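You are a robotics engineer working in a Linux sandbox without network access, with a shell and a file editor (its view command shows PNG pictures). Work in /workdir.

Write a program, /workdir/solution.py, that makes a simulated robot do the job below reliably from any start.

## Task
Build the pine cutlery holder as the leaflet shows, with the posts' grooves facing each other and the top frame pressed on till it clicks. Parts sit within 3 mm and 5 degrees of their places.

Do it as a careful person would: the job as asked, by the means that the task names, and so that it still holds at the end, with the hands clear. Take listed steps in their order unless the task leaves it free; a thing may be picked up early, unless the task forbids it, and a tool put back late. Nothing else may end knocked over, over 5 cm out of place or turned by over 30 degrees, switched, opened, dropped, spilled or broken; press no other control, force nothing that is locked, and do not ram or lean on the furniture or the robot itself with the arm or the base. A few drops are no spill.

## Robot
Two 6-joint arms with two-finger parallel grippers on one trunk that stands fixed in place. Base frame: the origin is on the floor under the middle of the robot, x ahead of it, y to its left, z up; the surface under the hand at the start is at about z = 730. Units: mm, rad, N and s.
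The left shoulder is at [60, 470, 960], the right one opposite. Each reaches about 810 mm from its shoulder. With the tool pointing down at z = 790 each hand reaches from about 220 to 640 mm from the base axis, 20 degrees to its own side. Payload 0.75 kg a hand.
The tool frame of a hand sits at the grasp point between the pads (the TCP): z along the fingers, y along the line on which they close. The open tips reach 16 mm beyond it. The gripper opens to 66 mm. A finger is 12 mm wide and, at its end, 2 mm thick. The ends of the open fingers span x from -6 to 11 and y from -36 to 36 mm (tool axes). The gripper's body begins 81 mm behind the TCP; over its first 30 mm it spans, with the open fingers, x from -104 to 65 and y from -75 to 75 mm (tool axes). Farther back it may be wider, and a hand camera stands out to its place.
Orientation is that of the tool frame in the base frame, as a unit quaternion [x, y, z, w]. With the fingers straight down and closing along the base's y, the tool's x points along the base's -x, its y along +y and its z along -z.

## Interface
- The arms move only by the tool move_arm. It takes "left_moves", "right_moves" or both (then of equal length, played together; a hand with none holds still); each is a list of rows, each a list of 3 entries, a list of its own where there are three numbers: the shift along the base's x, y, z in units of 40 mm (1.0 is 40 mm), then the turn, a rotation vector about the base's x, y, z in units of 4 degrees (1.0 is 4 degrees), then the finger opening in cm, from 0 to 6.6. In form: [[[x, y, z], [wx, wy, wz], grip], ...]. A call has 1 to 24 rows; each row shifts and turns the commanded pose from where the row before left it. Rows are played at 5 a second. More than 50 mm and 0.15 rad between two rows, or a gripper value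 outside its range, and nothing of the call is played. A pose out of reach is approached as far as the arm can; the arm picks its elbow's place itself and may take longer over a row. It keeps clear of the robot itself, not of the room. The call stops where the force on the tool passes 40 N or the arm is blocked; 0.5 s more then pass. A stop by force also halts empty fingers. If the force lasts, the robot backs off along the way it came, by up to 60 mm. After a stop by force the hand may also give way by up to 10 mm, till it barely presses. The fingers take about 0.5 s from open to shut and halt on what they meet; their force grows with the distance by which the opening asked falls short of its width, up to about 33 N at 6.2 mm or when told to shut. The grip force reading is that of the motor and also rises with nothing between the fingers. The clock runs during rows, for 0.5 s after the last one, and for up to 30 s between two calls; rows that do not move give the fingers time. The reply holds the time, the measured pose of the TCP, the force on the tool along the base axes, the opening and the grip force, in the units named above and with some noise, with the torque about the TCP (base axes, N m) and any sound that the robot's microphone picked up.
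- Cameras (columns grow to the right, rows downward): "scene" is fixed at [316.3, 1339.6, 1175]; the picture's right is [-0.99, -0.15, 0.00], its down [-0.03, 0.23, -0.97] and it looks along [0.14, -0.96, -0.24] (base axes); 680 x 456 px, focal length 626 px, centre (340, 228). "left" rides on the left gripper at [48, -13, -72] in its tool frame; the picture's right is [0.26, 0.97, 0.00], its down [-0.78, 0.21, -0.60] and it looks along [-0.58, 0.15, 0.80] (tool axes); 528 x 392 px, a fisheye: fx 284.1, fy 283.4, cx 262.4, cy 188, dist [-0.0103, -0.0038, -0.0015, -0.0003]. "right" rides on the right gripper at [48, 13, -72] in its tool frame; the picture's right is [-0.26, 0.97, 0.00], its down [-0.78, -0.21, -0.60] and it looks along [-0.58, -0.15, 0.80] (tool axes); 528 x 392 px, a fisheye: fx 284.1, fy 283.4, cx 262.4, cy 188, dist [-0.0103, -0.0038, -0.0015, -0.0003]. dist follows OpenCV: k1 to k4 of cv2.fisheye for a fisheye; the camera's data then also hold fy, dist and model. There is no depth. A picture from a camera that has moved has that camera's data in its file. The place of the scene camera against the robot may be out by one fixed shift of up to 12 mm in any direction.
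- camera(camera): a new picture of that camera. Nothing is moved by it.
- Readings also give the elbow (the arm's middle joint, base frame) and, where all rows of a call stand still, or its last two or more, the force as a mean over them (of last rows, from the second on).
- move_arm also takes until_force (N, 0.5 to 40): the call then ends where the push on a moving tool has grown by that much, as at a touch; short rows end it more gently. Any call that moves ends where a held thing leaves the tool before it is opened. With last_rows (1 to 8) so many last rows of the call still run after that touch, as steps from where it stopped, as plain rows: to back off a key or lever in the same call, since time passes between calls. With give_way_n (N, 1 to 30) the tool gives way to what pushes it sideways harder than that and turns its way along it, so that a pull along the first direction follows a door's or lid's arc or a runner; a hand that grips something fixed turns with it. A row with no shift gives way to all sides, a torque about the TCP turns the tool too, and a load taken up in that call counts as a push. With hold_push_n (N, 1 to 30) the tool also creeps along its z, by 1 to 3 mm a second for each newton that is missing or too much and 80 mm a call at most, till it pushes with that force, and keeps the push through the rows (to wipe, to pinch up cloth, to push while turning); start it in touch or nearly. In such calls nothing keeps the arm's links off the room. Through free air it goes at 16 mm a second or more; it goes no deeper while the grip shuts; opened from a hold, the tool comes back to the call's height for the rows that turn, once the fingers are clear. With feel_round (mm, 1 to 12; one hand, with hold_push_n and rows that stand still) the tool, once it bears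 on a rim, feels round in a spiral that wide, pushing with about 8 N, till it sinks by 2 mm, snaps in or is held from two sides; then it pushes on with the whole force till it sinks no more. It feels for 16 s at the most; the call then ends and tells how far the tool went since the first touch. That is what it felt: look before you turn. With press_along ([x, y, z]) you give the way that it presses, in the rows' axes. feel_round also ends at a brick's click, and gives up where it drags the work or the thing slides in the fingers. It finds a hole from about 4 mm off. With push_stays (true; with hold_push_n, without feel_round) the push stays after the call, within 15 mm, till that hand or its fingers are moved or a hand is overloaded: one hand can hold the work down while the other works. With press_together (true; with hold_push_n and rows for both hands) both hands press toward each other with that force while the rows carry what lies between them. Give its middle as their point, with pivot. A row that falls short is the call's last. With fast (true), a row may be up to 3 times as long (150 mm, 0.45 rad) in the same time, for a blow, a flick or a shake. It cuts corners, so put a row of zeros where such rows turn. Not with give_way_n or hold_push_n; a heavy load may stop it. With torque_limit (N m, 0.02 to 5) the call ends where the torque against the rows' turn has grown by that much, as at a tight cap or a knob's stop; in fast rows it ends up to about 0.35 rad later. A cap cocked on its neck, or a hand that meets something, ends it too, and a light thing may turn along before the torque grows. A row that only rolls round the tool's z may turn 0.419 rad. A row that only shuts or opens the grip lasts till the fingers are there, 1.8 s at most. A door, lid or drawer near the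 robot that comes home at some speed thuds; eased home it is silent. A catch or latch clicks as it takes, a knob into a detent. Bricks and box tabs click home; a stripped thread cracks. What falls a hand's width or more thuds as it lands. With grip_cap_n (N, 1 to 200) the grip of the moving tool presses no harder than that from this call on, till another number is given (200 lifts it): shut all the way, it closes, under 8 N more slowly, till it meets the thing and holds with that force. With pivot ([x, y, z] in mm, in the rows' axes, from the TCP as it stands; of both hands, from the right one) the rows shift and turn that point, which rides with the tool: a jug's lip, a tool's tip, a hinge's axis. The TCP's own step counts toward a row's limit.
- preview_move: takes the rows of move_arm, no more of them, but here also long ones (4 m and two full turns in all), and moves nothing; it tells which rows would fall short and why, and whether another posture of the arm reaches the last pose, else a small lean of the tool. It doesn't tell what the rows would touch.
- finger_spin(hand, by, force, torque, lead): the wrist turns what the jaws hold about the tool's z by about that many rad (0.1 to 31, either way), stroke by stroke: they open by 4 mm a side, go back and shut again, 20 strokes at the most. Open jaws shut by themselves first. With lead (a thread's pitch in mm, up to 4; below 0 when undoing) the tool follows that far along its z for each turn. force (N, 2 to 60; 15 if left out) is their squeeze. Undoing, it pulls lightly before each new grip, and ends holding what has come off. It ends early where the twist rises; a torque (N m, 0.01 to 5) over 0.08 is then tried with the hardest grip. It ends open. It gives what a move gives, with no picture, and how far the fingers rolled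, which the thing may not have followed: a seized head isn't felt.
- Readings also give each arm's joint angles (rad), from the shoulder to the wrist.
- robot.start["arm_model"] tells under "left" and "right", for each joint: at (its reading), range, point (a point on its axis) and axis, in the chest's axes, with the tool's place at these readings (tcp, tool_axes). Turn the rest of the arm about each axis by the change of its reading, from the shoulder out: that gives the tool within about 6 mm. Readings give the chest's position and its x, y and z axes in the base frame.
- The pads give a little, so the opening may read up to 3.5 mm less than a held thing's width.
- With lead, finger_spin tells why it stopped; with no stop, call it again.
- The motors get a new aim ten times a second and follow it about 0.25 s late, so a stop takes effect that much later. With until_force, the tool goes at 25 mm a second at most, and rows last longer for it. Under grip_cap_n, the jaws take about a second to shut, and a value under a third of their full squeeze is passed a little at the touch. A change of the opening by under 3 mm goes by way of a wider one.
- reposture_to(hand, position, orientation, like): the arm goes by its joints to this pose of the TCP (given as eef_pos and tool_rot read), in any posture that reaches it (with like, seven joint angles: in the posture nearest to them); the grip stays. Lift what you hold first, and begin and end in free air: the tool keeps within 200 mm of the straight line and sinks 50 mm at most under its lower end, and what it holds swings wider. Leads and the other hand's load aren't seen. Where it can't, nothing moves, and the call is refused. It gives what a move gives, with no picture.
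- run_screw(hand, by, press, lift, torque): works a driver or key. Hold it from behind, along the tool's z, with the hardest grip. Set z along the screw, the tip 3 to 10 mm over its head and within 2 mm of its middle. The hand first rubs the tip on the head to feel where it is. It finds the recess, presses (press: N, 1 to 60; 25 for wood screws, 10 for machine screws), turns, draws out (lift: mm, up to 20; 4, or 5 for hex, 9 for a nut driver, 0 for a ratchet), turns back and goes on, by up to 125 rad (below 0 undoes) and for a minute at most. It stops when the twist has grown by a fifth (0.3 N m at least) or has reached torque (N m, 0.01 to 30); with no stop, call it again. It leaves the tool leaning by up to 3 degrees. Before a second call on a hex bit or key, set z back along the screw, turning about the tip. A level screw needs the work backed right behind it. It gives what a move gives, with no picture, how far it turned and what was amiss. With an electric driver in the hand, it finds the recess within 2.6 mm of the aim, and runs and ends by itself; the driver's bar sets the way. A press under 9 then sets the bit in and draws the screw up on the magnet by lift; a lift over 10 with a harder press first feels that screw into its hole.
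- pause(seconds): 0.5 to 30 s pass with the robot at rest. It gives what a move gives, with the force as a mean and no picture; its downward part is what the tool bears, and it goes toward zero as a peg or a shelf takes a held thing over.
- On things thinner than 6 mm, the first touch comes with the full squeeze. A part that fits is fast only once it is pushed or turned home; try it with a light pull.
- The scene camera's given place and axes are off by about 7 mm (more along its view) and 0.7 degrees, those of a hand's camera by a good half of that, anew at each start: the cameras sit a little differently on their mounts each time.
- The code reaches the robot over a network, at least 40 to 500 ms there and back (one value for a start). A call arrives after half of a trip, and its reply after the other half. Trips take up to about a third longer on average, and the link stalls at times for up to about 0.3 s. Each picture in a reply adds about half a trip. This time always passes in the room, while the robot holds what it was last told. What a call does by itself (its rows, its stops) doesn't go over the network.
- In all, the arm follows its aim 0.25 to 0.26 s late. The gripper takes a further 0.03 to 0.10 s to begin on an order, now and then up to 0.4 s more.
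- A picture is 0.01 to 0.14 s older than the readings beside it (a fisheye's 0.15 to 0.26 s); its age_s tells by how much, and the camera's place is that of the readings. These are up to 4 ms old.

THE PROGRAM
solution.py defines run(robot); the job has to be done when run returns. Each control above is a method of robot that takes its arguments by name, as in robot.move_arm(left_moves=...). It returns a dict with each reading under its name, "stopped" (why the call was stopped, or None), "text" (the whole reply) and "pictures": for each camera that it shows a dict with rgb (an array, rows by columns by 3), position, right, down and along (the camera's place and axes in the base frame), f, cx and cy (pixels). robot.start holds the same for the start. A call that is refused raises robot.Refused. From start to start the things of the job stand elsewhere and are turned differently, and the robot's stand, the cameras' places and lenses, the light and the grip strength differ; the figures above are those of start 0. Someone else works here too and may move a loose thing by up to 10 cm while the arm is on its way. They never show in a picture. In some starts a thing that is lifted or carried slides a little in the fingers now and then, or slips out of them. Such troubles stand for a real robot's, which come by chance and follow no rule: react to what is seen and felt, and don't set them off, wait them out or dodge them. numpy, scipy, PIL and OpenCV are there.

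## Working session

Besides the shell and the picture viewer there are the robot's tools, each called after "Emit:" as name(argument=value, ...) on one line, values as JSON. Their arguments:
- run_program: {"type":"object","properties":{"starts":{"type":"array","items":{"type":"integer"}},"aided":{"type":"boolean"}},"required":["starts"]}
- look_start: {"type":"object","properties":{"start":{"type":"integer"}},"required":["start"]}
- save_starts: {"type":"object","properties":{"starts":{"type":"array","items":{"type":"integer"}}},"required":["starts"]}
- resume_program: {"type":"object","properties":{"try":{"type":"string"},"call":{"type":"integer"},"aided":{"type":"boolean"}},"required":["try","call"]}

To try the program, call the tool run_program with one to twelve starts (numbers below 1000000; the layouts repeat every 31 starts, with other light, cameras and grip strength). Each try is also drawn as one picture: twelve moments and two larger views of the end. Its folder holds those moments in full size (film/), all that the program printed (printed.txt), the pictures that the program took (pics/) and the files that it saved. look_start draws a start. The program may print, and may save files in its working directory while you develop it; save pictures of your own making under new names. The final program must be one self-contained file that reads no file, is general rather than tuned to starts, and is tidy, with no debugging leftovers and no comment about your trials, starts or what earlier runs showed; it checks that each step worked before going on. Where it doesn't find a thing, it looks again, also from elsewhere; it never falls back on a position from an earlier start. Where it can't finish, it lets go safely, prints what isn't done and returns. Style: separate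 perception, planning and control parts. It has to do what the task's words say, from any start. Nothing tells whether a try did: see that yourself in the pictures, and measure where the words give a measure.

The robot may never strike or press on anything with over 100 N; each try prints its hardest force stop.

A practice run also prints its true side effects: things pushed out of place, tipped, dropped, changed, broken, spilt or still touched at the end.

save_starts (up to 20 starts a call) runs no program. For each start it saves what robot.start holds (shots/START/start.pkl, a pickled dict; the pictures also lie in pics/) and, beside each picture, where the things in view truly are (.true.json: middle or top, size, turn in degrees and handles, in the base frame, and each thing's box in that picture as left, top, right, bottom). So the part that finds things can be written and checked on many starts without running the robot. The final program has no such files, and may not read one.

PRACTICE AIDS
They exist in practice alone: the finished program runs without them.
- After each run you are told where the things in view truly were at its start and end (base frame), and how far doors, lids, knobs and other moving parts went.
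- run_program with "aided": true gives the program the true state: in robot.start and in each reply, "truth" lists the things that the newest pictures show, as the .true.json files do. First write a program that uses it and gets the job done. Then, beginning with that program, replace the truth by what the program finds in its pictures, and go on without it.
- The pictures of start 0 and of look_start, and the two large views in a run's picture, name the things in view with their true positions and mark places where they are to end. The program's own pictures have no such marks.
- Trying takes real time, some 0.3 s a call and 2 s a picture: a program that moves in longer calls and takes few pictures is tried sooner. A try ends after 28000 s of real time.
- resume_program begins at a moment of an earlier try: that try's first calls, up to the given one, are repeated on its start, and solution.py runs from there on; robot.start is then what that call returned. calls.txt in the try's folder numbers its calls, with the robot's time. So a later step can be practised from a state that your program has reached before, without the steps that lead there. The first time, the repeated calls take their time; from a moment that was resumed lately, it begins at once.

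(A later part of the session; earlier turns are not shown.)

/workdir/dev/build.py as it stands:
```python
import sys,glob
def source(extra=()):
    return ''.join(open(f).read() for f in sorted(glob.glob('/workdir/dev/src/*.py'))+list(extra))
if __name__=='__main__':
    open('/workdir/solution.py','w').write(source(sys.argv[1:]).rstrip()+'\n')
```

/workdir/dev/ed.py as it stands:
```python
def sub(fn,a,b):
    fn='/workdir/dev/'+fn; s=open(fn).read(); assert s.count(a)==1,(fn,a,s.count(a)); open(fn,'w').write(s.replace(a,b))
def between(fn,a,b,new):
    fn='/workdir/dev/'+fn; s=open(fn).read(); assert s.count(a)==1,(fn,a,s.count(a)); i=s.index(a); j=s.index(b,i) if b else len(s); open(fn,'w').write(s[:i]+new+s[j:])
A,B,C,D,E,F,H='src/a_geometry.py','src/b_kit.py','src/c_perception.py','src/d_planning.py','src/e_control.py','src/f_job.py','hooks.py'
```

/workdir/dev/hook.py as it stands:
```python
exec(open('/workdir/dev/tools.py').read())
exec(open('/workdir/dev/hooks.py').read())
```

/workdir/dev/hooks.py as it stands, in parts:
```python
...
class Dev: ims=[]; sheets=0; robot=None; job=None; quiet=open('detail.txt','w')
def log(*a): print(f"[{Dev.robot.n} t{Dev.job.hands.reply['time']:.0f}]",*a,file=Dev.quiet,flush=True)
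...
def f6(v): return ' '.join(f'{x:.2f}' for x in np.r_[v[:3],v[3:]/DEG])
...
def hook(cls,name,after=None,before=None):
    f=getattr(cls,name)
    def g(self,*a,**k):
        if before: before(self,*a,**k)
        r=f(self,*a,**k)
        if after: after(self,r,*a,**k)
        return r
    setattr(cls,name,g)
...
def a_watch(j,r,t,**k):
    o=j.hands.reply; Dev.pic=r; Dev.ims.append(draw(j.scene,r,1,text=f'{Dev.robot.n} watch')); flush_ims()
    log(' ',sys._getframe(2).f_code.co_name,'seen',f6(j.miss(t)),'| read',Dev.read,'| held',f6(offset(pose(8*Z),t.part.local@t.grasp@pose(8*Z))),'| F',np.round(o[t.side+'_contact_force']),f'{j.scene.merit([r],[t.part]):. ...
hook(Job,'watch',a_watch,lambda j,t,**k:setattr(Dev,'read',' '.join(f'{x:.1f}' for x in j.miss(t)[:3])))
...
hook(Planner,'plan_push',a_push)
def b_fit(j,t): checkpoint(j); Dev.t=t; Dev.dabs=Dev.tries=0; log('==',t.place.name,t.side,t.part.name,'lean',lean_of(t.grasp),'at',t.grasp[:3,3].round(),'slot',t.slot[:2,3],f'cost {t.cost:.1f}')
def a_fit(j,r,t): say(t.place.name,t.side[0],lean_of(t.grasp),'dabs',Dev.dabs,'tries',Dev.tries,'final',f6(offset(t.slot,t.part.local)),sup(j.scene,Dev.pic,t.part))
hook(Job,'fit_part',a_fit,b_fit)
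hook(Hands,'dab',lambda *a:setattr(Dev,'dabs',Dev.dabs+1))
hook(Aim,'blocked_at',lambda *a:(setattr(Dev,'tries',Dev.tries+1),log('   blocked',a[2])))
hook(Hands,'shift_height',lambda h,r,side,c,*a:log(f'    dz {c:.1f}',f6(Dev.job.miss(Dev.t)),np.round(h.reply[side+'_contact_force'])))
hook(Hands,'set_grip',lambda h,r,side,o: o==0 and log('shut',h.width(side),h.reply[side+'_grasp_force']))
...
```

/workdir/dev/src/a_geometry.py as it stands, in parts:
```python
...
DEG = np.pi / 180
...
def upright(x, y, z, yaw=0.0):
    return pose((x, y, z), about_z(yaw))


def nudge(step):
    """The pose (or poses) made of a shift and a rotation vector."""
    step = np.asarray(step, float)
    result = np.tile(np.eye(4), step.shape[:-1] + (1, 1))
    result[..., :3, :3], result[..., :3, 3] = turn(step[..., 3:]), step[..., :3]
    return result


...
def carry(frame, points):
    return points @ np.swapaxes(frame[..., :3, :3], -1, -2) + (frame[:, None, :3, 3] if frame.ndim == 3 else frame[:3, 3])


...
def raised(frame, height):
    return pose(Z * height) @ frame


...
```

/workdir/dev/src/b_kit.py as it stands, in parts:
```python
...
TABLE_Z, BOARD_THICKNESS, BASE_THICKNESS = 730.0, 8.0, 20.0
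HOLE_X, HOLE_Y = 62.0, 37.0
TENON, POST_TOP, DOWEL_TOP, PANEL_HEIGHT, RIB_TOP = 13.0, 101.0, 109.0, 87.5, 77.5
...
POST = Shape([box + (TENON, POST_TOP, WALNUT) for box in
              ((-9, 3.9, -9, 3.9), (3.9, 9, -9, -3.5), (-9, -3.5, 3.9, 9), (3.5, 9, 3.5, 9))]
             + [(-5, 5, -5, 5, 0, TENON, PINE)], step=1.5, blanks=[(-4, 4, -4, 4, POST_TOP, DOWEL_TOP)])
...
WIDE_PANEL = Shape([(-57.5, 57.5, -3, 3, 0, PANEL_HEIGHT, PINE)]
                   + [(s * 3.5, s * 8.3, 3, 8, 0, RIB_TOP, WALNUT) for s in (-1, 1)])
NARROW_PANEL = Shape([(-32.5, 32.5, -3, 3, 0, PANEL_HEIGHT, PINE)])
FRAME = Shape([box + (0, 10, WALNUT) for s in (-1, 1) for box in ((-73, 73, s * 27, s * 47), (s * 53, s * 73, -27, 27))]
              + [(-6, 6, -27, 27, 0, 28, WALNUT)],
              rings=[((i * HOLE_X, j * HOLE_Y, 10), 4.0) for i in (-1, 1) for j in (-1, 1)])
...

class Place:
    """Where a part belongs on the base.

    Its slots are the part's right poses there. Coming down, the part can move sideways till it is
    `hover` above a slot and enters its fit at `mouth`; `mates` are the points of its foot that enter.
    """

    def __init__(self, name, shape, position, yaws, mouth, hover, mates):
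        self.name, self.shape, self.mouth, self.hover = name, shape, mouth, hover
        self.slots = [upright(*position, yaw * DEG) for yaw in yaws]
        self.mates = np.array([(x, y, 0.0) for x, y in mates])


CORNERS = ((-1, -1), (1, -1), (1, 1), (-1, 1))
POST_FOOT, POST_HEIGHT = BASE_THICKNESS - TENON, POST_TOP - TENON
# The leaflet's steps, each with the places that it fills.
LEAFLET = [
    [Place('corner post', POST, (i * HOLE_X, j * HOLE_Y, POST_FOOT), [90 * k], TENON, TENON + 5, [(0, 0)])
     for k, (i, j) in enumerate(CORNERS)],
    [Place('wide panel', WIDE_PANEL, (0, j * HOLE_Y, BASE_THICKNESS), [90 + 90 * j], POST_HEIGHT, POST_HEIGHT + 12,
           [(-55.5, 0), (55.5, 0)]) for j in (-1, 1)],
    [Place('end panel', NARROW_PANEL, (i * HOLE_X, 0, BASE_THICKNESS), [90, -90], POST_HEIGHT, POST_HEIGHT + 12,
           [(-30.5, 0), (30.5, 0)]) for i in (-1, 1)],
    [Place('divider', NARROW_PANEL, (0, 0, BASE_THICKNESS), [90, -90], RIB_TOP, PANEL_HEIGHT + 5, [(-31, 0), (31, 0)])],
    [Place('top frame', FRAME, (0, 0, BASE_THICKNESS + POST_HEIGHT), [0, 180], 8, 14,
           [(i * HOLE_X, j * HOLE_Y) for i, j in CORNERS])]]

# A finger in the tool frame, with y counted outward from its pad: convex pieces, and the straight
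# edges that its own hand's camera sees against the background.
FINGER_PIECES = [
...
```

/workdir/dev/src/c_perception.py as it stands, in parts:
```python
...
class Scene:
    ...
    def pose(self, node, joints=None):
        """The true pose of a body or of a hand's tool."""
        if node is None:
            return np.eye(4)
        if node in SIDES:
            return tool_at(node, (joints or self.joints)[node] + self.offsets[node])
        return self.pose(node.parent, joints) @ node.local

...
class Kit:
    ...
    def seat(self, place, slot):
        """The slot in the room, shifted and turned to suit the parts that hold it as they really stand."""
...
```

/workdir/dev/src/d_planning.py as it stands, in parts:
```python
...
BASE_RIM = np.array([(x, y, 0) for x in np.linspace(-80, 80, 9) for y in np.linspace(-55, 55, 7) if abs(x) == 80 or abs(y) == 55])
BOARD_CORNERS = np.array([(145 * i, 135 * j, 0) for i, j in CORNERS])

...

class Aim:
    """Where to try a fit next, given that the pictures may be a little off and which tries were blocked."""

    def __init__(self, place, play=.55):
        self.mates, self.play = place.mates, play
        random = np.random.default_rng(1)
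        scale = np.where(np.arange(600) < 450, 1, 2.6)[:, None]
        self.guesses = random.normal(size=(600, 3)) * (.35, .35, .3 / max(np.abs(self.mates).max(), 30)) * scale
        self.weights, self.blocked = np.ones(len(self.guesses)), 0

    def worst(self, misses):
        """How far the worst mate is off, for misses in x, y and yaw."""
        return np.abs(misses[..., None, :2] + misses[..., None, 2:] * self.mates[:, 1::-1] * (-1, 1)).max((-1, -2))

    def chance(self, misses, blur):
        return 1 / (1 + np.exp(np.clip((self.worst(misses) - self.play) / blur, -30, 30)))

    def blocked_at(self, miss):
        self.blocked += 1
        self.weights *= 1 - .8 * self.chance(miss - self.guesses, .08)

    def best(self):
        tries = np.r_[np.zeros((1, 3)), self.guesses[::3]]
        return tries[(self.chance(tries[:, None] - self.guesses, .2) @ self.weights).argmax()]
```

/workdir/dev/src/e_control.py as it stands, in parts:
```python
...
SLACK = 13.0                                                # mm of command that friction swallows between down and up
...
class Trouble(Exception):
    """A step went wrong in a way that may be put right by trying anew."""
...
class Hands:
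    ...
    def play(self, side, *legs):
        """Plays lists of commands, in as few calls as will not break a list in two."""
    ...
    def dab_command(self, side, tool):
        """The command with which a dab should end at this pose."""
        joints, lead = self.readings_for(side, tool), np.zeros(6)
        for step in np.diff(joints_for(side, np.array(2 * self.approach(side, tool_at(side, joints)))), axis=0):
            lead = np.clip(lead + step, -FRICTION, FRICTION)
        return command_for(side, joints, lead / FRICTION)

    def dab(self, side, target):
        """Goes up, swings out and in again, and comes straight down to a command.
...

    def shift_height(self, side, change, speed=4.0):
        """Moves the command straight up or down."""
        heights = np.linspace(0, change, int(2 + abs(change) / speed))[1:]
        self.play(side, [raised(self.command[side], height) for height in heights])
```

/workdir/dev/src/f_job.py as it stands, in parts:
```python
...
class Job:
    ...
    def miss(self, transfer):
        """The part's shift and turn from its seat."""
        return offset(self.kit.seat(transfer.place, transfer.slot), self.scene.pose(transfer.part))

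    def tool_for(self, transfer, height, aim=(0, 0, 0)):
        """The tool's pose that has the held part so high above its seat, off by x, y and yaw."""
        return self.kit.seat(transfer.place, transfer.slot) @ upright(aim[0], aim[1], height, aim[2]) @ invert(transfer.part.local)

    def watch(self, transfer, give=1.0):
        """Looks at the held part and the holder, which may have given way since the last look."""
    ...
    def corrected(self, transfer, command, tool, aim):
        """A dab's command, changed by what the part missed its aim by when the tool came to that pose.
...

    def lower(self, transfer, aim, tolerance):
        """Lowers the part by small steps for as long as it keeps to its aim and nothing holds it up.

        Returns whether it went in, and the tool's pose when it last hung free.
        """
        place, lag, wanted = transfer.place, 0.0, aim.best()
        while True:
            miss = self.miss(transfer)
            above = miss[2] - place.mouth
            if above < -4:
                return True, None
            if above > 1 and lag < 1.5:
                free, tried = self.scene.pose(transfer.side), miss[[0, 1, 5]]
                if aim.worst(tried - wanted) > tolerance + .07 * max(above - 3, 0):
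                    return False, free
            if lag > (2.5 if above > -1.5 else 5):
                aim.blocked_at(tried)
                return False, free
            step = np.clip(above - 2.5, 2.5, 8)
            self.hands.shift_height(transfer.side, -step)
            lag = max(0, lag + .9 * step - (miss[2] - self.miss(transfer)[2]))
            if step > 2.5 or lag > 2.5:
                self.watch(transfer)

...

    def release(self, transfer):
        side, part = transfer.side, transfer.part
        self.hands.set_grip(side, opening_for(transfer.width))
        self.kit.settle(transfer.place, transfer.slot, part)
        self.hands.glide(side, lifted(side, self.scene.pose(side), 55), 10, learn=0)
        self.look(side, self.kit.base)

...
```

```bash
cd /workdir/dev && python - <<'EOF'
from ed import *
between(B,'class Place:','CORNERS =','''class Place:
    """Where a part belongs on the base.

    Its slots are the part's right poses there. Coming down, the part can move sideways till it is
    `hover` above a slot and enters its fit at `mouth`. The `mates` are the points of its foot that
    enter, and `play` is how far they may be off along its x and y.
    """

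    def __init__(self, name, shape, position, yaws, mouth, hover, mates, play):
        self.name, self.shape, self.mouth, self.hover = name, shape, mouth, hover
        self.slots = [upright(*position, yaw * DEG) for yaw in yaws]
        self.mates, self.play = np.array([(x, y, 0.0) for x, y in mates]), np.array(play)


''')
between(B,'LEAFLET = [','# A finger in','''LEAFLET = [
    [Place('corner post', POST, (i * HOLE_X, j * HOLE_Y, POST_FOOT), [90 * k], TENON, TENON + 5, [(0, 0)], (.8, .8))
     for k, (i, j) in enumerate(CORNERS)],
    [Place('wide panel', WIDE_PANEL, (0, j * HOLE_Y, BASE_THICKNESS), [90 + 90 * j], POST_HEIGHT, POST_HEIGHT + 12,
           [(-55.5, 0), (55.5, 0)], (1.1, .55)) for j in (-1, 1)],
    [Place('end panel', NARROW_PANEL, (i * HOLE_X, 0, BASE_THICKNESS), [90, -90], POST_HEIGHT, POST_HEIGHT + 12,
           [(-30.5, 0), (30.5, 0)], (1.1, .55)) for i in (-1, 1)],
    [Place('divider', NARROW_PANEL, (0, 0, BASE_THICKNESS), [90, -90], RIB_TOP, PANEL_HEIGHT + 5,
           [(-31, 0), (31, 0)], (1.2, .55))],
    [Place('top frame', FRAME, (0, 0, BASE_THICKNESS + POST_HEIGHT), [0, 180], 8, 14,
           [(i * HOLE_X, j * HOLE_Y) for i, j in CORNERS], (1.4, 1.4))]]

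''')
between(D,'class Aim:',None,'''class Aim:
    """Where to try a fit next, given that the pictures may be a little off and which tries were blocked."""

    def __init__(self, place):
        self.place, random = place, np.random.default_rng(1)
        scale = np.where(np.arange(600) < 450, 1, 2.6)[:, None]
        self.guesses = random.normal(size=(600, 3)) * (*(.5 * place.play), .25 / max(np.abs(place.mates).max(), 30)) * scale
        self.weights, self.blocked, self.point = np.ones(len(self.guesses)), 0, np.zeros(3)

    def worst(self, misses):
        """How far the worst mate is off as a share of its play, for misses in x, y and yaw."""
        mates = self.place.mates[:, 1::-1] * (-1, 1)
        return np.abs((misses[..., None, :2] + misses[..., None, 2:] * mates) / self.place.play).max((-1, -2))

    def chance(self, misses, blur):
        return 1 / (1 + np.exp(np.clip((self.worst(misses) - 1) / blur, -30, 30)))

    def blocked_at(self, miss):
        self.blocked += 1
        self.weights *= 1 - .7 * self.chance(miss - self.guesses, .2)
        tries = np.r_[np.zeros((1, 3)), self.guesses[::3]]
        self.point = tries[(self.chance(tries[:, None] - self.guesses, .4) @ self.weights).argmax()]


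''')
between(F,'    def lower(self','    def release','''    def height(self, transfer):
        """How high the highest of the part's mates is above its seat."""
        return carry(nudge(self.miss(transfer)), transfer.place.mates)[:, 2].max()

    def lower(self, transfer, aim, tolerance):
        """Lowers the part by small steps for as long as it keeps to its aim and nothing holds it up.

        Returns whether it went in, and the tool's pose when it last hung free.
        """
        mouth, lag = transfer.place.mouth, 0.0
        free, tried = self.scene.pose(transfer.side), self.miss(transfer)[[0, 1, 5]]
        while (above := self.height(transfer) - mouth) > -3.5:
            if lag > 1.9:
                aim.blocked_at(tried)
                return False, free
            if above > .7 and lag < 1:
                free, tried = self.scene.pose(transfer.side), self.miss(transfer)[[0, 1, 5]]
                if aim.worst(tried - aim.point) > tolerance + .12 * max(above - 3, 0):
                    return False, free
            step = np.clip(above - 2.5, 2, 9)
            self.hands.shift_height(transfer.side, -step)
            self.watch(transfer)
            lag = max(0, lag + min(step, 2) - (above + mouth - self.height(transfer)) - .2)
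        return True, free

    def enter(self, transfer):
        """Lines the part up over the mouth of its fit and lowers it gently, anew till it goes in."""
        side, place, hands, aim = transfer.side, transfer.place, self.hands, Aim(transfer.place)
        command, misses = hands.dab_command(side, self.tool_for(transfer, place.hover)), 0
        for _ in range(60):
            hands.dab(side, command)
            if not misses:
                self.watch(transfer)
            height, blocked = self.miss(transfer)[2], aim.blocked
            entered, free = self.lower(transfer, aim, .7 + .04 * misses)
            if entered:
                return
            misses = misses + 1 if aim.blocked == blocked else 0
            command = self.corrected(transfer, raised(command, .6 * (place.hover - height)), free, aim.point)
        raise Trouble(f'the {place.name} did not go in')

    def push_home(self, transfer):
        """Pushes the part down its fit, keeping it on its line, till it bears on something."""
        side, lag, stride = transfer.side, 0.0, 8
        while lag < 4:
            height, (x, y, *_) = self.height(transfer), self.miss(transfer)
            step = min(stride, max(height, 0) + 5)
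            aside = self.kit.seat(transfer.place, transfer.slot)[:3, :3] @ np.clip((-.7 * x, -.7 * y, 0), -1.5, 1.5)
            self.hands.shift_height(side, -step, aside=aside * (height > 8))
            self.watch(transfer, give=2)
            lag, stride = max(0, lag + .9 * step - (height - self.height(transfer))), min(stride + 6, 20)
        if self.height(transfer) > 3.5:
            raise Trouble(f'the {transfer.place.name} stuck on its way down')
        self.hands.shift_height(side, lag + SLACK / 2, 8)

''')
between(E,'    def shift_height',None,'''    def shift_height(self, side, change, speed=4.0, aside=0.0):
        """Moves the command straight up or down, or a little aslant."""
        shares = np.linspace(0, 1, int(2 + abs(change) / speed))[1:]
        self.play(side, [pose(share * (change * Z + aside)) @ self.command[side] for share in shares])


''')
sub(H,"hook(Hands,'shift_height',lambda h,r,side,c,*a:log(f'    dz {c:.1f}',f6(Dev.job.miss(Dev.t)),np.round(h.reply[side+'_contact_force'])))","hook(Hands,'shift_height',lambda h,r,side,c,*a,**k:setattr(Dev,'dz',f'dz {c:.1f}'))")
sub(H,"lambda *a:setattr(Dev,'dabs',Dev.dabs+1))","lambda *a:(setattr(Dev,'dabs',Dev.dabs+1),setattr(Dev,'dz',''),log('  dab',f6(Dev.job.miss(Dev.t)))))")
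sub(H,"sys._getframe(2).f_code.co_name,'seen'","sys._getframe(2).f_code.co_name,Dev.dz,f'h {j.height(t):.1f}','seen'")
sub(H,"Dev.t=t;","Dev.t=t; Dev.dz='';")
sub(H,"'tries',Dev.tries,","'blocked',Dev.tries,")
EOF
cd .. && python dev/build.py dev/hook.py
```

```text
(no output)
```

Emit:
resume_program(try="runs/018_start20", call=170)

```text
start 20: the program ran to its end; ended at 444 s after 104 calls; force stops 0; side effects: ch short0 is still touched; ch short0 does not stay where it was left; picture: runs/020_start20/film.png
truly, at the start (base frame, mm): pine base middle [365.0, 34.0, 740.0], turned 172.0 degrees; corner post middle [283.0, 457.0, 793.0], turned -18.0 degrees; corner post middle [263.0, 395.0, 793.0], turned -108.0 degrees; corner post middle [243.0, 332.0, 793.0], turned 162.0 degrees; corner post middle [222.0, 269.0, 793.0], turned -18.0 degrees; wide panel middle [331.0, 337.0, 782.0], turned 72.0 degrees; wide panel middle [412.0, 311.0, 782.0], turned 72.0 degrees; narrow panel middle [223.0, -128.0, 782.0], turned -91.0 degrees; narrow panel middle [308.0, -130.0, 782.0], turned -91.0 degrees; narrow panel middle [393.0, -131.0, 782.0], turned -91.0 degrees; top frame middle [275.0, -299.0, 752.0], turned 166.0 degrees; post board middle [333.0, 336.0, 743.0], turned -108.0 degrees; panel board middle [307.0, -205.0, 743.0], turned -91.0 degrees; silver sachet middle [537.0, 98.0, 733.0]; cutlery holder leaflet middle [708.0, 269.0, 863.0], turned -89.0 degrees; cup middle [564.0, -67.0, 767.0], turned -86.0 degrees
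truly, at the end (base frame, mm): pine base middle [281.0, 52.0, 740.0], turned 174.0 degrees; corner post middle [223.0, 96.0, 791.0], turned -96.0 degrees; corner post middle [347.0, 83.0, 792.0], turned 174.0 degrees; corner post middle [338.0, 8.0, 791.0], turned 84.0 degrees; corner post middle [215.0, 22.0, 791.0], turned -6.0 degrees; wide panel middle [284.0, 87.0, 794.0], turned 174.0 degrees; wide panel middle [276.0, 18.0, 794.0], turned -7.0 degrees; narrow panel middle [342.0, 46.0, 846.0], turned -96.0 degrees; narrow panel middle [308.0, -130.0, 782.0], turned -91.0 degrees; narrow panel middle [393.0, -131.0, 782.0], turned -91.0 degrees; top frame middle [275.0, -299.0, 752.0], turned 166.0 degrees; silver sachet middle [537.0, 98.0, 733.0]; cup middle [564.0, -67.0, 767.0], turned -86.0 degrees; saucer middle [563.0, -50.0, 741.0], turned -90.0 degrees; panel board middle [307.0, -205.0, 743.0], turned -91.0 degrees; post board middle [333.0, 336.0, 743.0], turned -108.0 degrees
[172 t289] resumed 288.9
[224 t361] wide panel l 0 dabs 4 blocked 0 final -0.62 -0.80 0.10 -0.21 0.14 0.28 part 5:110/0.72/0.90
[276 t443] Traceback (most recent call last):
  File "<string>", line 68, in run
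  File "solution.py", line 1525, in build
    self.fit_part(self.planner.plan_step(self.kit.steps_left()[0])[0])
    ~~~~~~~~~~~~~^^^^^^^^^^^^^^^^^^^^^^^^^^^^^^^^^^^^^^^^^^^^^^^^^^^^^
  File "<string>", line 14, in g
  File "solution.py", line 1518, in fit_part
    self.push_home(transfer)
    ~~~~~~~~~~~~~~^^^^^^^^^^
  File "solution.py", line 1504, in push_home
    raise Trouble(f'the {transfer.place.name} stuck on its way down')
<run_path>.Trouble: the end panel stuck on its way down

[276 t443] end, real 176s cpu 14s
```

```bash
cd /workdir; cut -c1-190 runs/020_start20/detail.txt | head -80 | tail -74 | sed 's/| held/|h/; s/seen//' 
```

```text
[172 t289] resumed 288.9
[172 t289] == wide panel left part 5 lean 0 at [25.  0. 78.] slot [  0. -37.] cost 0.3
[176 t297] look pick ov0 post board:31/1.00/0.96
[178 t301] look pick ov0 post board:25/1.00/0.99
[179 t302] shut 5.0 24.9
[181 t305] look pick ov0 part 5:48/0.92/0.39
[185 t314]   carry_over  h 118.1  -1.04 1.33 117.74 -0.52 0.35 0.42 | read -1.3 0.3 118.8 |h 0.21 0.26 0.38 0.12 -0.30 0.43 | F [-1.  0.  0.] 0.88 0.70
[187 t317]   carry_over  h 100.1  0.67 0.60 100.10 -0.13 -0.02 -0.41 | read 0.9 0.5 100.4 |h 0.24 0.30 0.58 0.13 -0.13 0.40 | F [-1.  1.  0.] 0.84 0.67
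[188 t321]   dab -0.19 -0.49 101.75 -0.14 0.10 0.05
[189 t321]   enter  h 101.8  0.29 -0.77 101.67 -0.12 -0.09 0.14 | read -0.2 -0.5 101.8 |h 0.27 0.32 0.69 0.14 0.02 0.38 | F [-0. -1.  2.] 0.83 0.70
[191 t323]   lower dz -9.0 h 91.4  0.14 -1.13 91.28 -0.12 -0.13 0.13 | read 0.7 -1.1 91.4 |h 0.23 0.33 0.74 0.14 -0.06 0.38 | F [-1. -3.  3.] 0.80 0.68
[192 t326]   dab -0.97 -0.30 99.64 -0.11 -0.25 0.12
[194 t328]   lower dz -9.0 h 90.6  -0.13 -1.38 90.38 -0.13 -0.25 0.16 | read -0.4 -1.3 90.5 |h 0.20 0.34 0.80 0.14 -0.09 0.39 | F [ 1. -2.  3.] 0.82 0.70
[195 t331]   dab -0.33 1.57 100.41 0.09 -0.12 0.37
[196 t334]   dab 0.26 0.92 100.01 -0.03 -0.13 0.03
[198 t335]   lower dz -9.0 h 90.4  0.41 -0.11 90.16 -0.13 -0.21 0.04 | read 0.6 -0.4 90.1 |h 0.16 0.35 0.84 0.14 -0.15 0.38 | F [ 0. -2.  2.] 0.79 0.72
[200 t336]   lower dz -2.0 h 88.3  0.14 0.14 88.21 -0.06 -0.12 0.10 | read 0.0 0.2 88.4 |h 0.13 0.36 0.88 0.14 -0.17 0.39 | F [ 0. -1.  3.] 0.79 0.70
[202 t338]   lower dz -2.0 h 86.4  0.29 -0.68 86.18 -0.12 -0.25 -0.04 | read 0.6 -0.7 86.2 |h 0.10 0.37 0.93 0.15 -0.18 0.39 | F [ 0. -2.  2.] 0.83 0.72
[204 t339]   lower dz -2.0 h 85.1  0.19 -0.46 84.91 -0.02 -0.16 0.03 | read 0.0 -0.6 84.9 |h 0.09 0.38 0.98 0.15 -0.16 0.39 | F [ 1. -1.  3.] 0.83 0.71
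[206 t341]   lower dz -2.0 h 82.8  -0.02 -1.07 82.56 -0.02 -0.26 0.15 | read 0.8 -1.0 82.5 |h 0.07 0.38 1.01 0.15 -0.20 0.39 | F [ 1. -2.  2.] 0.79 0.70
[208 t343]   push_home dz -8.0 h 74.5  -1.01 0.27 74.43 -0.04 -0.09 -0.26 | read -1.0 0.6 74.3 |h -0.01 0.39 1.00 0.13 -0.37 0.40 | F [ 0. -1.  3.] 0.78 0.73
[210 t345]   push_home dz -14.0 h 60.6  -1.75 -0.81 59.91 -0.14 0.74 -0.00 | read -0.1 -1.0 59.3 |h -0.24 0.38 0.70 0.06 -1.22 0.48 | F [ 1. -2.  2.] 0.74 0.75
[212 t347]   push_home dz -20.0 h 41.6  -1.98 -0.47 40.80 -0.15 0.82 -0.02 | read -2.2 -0.7 40.6 |h -0.26 0.38 0.68 0.06 -1.30 0.55 | F [ 0. -1.  2.] 0.89 0.79
[214 t350]   push_home dz -20.0 h 21.8  -2.28 -0.75 20.91 -0.07 0.93 -0.00 | read -1.8 -0.8 21.1 |h -0.34 0.37 0.76 0.11 -1.33 0.56 | F [ 2. -1.  3.] 0.87 0.80
[216 t352]   push_home dz -20.0 h 3.2  -2.47 -0.03 2.12 0.08 1.10 -0.30 | read -2.4 -0.5 2.2 |h -0.36 0.38 0.87 0.06 -1.37 0.54 | F [ 1. -2.  2.] 0.91 0.77
[218 t354]   push_home dz -8.2 h -0.2  -1.27 0.11 -1.10 0.09 0.88 0.09 | read -2.8 0.8 -0.1 |h -0.20 0.29 1.74 -0.15 -0.88 0.49 | F [-2.  2. 14.] 0.75 0.85
[220 t356]   push_home dz -5.0 h -2.4  1.46 -1.84 -3.11 -1.15 -0.76 0.87 | read -1.9 2.1 -1.4 |h 0.43 0.46 2.71 -1.87 0.94 -0.19 | F [-2.  3. 18.] 0.94 0.81
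[224 t361] look release ov1 base:35/0.83/0.88
[224 t361] wide panel l 0 dabs 4 blocked 0 final -0.62 -0.80 0.10 -0.21 0.14 0.28 part 5:110/0.72/0.90
[224 t361] == end panel right part 7 lean 5 at [ 8.  0. 78.] slot [-62.   0.] cost 0.5
[229 t375] look pick ov1 panel board:20/0.95/0.93
[231 t378] look pick ov1 panel board:8/0.88/0.95
[232 t380] shut 4.9 25.1
[234 t383] look pick ov2 part 7:40/0.90/0.84
[237 t390]   carry_over  h 118.6  5.30 -1.59 118.48 0.06 -0.22 -2.02 | read 5.4 -2.0 119.4 |h 1.44 -0.26 0.02 -0.04 0.32 0.05 | F [1. 2. 0.] 1.00 0.73
[239 t393]   carry_over  h 97.7  0.19 -1.48 97.71 -0.13 -0.01 -0.02 | read -0.4 -1.2 97.7 |h 1.41 -0.27 0.16 -0.02 0.37 0.04 | F [1. 3. 1.] 0.97 0.74
[240 t396]   dab 0.79 1.44 98.82 0.19 0.02 -0.12
[241 t396]   enter  h 98.8  0.79 1.57 98.76 0.20 0.01 0.02 | read 0.8 1.4 98.8 |h 1.44 -0.27 0.12 -0.00 0.39 0.05 | F [5. 8. 1.] 0.95 0.76
[242 t400]   dab -0.27 1.26 107.30 0.34 0.35 0.33
[244 t401]   lower dz -9.0 h 93.2  1.78 0.06 93.15 0.18 -0.11 0.08 | read 1.4 0.1 93.1 |h 1.43 -0.27 0.15 0.01 0.41 0.05 | F [6. 7. 0.] 0.97 0.76
[245 t404]   dab -2.31 0.51 105.37 0.74 0.77 0.04
[247 t405]   lower dz -9.0 h 93.8  -1.80 -0.21 93.53 0.65 0.45 0.18 | read -1.7 -0.2 93.5 |h 1.42 -0.26 0.18 0.03 0.40 0.04 | F [1. 4. 2.] 0.97 0.76
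[248 t409]   dab -1.56 1.60 99.93 0.56 0.52 0.26
[249 t411]   dab 2.06 -0.96 92.95 0.20 -0.09 0.04
[250 t414]   dab 1.24 0.55 96.34 0.12 -0.18 -0.13
[252 t415]   lower dz -5.9 h 90.3  1.04 0.72 90.23 0.17 -0.20 -0.07 | read 1.5 0.5 90.2 |h 1.44 -0.26 0.18 0.04 0.42 0.05 | F [ 6. 10.  0.] 0.97 0.74
[253 t418]   dab -1.90 -0.48 99.16 0.24 -0.10 -0.18
[255 t420]   lower dz -8.7 h 89.2  -1.07 -1.16 89.10 0.20 -0.16 -0.43 | read -1.9 -1.0 89.0 |h 1.43 -0.26 0.17 0.05 0.39 0.05 | F [ 6. 10.  1.] 0.97 0.77
[256 t423]   dab -1.46 0.23 105.56 0.66 0.37 0.01
[258 t424]   lower dz -9.0 h 94.3  -0.90 -0.32 94.14 0.55 0.22 0.19 | read -0.5 -0.2 93.7 |h 1.43 -0.26 0.23 0.06 0.44 0.04 | F [5. 7. 2.] 0.95 0.77
[260 t426]   lower dz -3.8 h 90.4  -0.51 -0.58 90.34 0.61 0.10 0.09 | read -0.5 -0.7 90.4 |h 1.42 -0.26 0.23 0.07 0.41 0.04 | F [5. 6. 2.] 0.97 0.77
[261 t429]   dab -0.72 1.36 96.51 0.39 -0.17 0.08
[262 t432]   dab 0.41 -0.10 99.24 0.52 0.17 0.08
[264 t433]   lower dz -8.8 h 91.3  0.86 -0.52 91.27 0.47 0.09 0.01 | read 0.6 -0.5 91.1 |h 1.43 -0.26 0.24 0.08 0.44 0.03 | F [4. 8. 2.] 0.97 0.74
[266 t434]   lower dz -2.0 h 86.7  1.09 -0.75 86.64 0.35 -0.11 0.22 | read 1.6 -1.1 86.6 |h 1.44 -0.26 0.23 0.08 0.45 0.04 | F [6. 9. 1.] 1.00 0.77
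[268 t436]   lower dz -2.0 h 85.7  0.80 -0.47 85.64 0.40 -0.06 0.24 | read 1.0 -0.7 85.6 |h 1.45 -0.26 0.23 0.08 0.48 0.05 | F [ 6. 11.  1.] 0.92 0.77
[270 t437]   lower dz -2.0 h 82.6  0.73 -0.43 82.50 0.39 -0.26 0.21 | read 1.4 -0.5 82.3 |h 1.47 -0.26 0.24 0.08 0.53 0.05 | F [ 7. 11.  2.] 1.00 0.74
[272 t439]   push_home dz -8.0 h 78.7  0.86 -0.27 78.73 0.55 -0.02 0.05 | read -0.7 0.0 78.9 |h 1.48 -0.26 0.29 0.09 0.60 0.05 | F [4. 7. 2.] 0.92 0.77
[274 t441]   push_home dz -14.0 h 65.3  0.96 -0.07 65.26 0.72 0.06 -0.07 | read 0.9 -0.2 65.4 |h 1.52 -0.25 0.32 0.10 0.66 0.06 | F [3. 5. 1.] 0.90 0.79
[276 t443]   push_home dz -20.0 h 52.2  -1.07 0.47 51.94 0.99 0.55 -0.31 | read -1.7 1.0 52.3 |h 1.50 -0.26 0.35 0.11 0.69 0.06 | F [2. 1. 2.] 0.90 0.75
[276 t443] Traceback (most recent call last):
  File "<string>", line 68, in run
  File "solution.py", line 1525, in build
    self.fit_part(self.planner.plan_step(self.kit.steps_left()[0])[0])
    ~~~~~~~~~~~~~^^^^^^^^^^^^^^^^^^^^^^^^^^^^^^^^^^^^^^^^^^^^^^^^^^^^^
  File "<string>", line 14, in g
  File "solution.py", line 1518, in fit_part
    self.push_home(transfer)
    ~~~~~~~~~~~~~~^^^^^^^^^^
  File "solution.py", line 1504, in push_home
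    raise Trouble(f'the {transfer.place.name} stuck on its way down')
<run_path>.Trouble: the end panel stuck on its way down

[276 t443] end, real 176s cpu 14s
```

```bash
cd /workdir; ls; ls dev dev/src; wc -l dev/src/*.py; ls runs | tail -30; cat dev/resume.txt
```

```text
dev
pics
runs
shots
solution.py
start0
view
dev:
__pycache__
an1.py
an2.py
an3.py
build.py
ed.py
hook.py
hooks.py
kin.py
kit0.py
lib.py
old_control.py
overview.py
resume.txt
sheet.py
show.py
simple.py
src
startposes.pkl
t1.py
t10.py
t11.py
t12.py
t13.py
t14.py
t15.py
t16.py
t17.py
t18.py
t2.py
t20.py
t21.py
t22.py
t23.py
t24.py
t25.py
t26.py
t27.py
t3.py
t4.py
t5.py
t6.py
t7.py
t8.py
t9.py
tools.py
vis0.py
x1.py
x2.py
x3.py
x4.py
x5.py
x6.py
zoom.py

dev/src:
a_geometry.py
b_kit.py
c_perception.py
d_planning.py
e_control.py
f_job.py
  165 dev/src/a_geometry.py
  196 dev/src/b_kit.py
  470 dev/src/c_perception.py
  296 dev/src/d_planning.py
  162 dev/src/e_control.py
  240 dev/src/f_job.py
 1529 total
006_start0
007_start0
008_start0
008_start24
009_start0
009_start16
010_start0
010_start16
011_start0
011_start12
012_start0
012_start1
012_start2
012_start3
013_start0
013_start1
013_start2
014_start0
014_start1
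014_start2
015_start11
015_start12
015_start20
015_start3
016_start0
016_start1
017_start20
018_start20
019_start20
020_start20
/workdir/runs/018_start20/cp172.pkl
```

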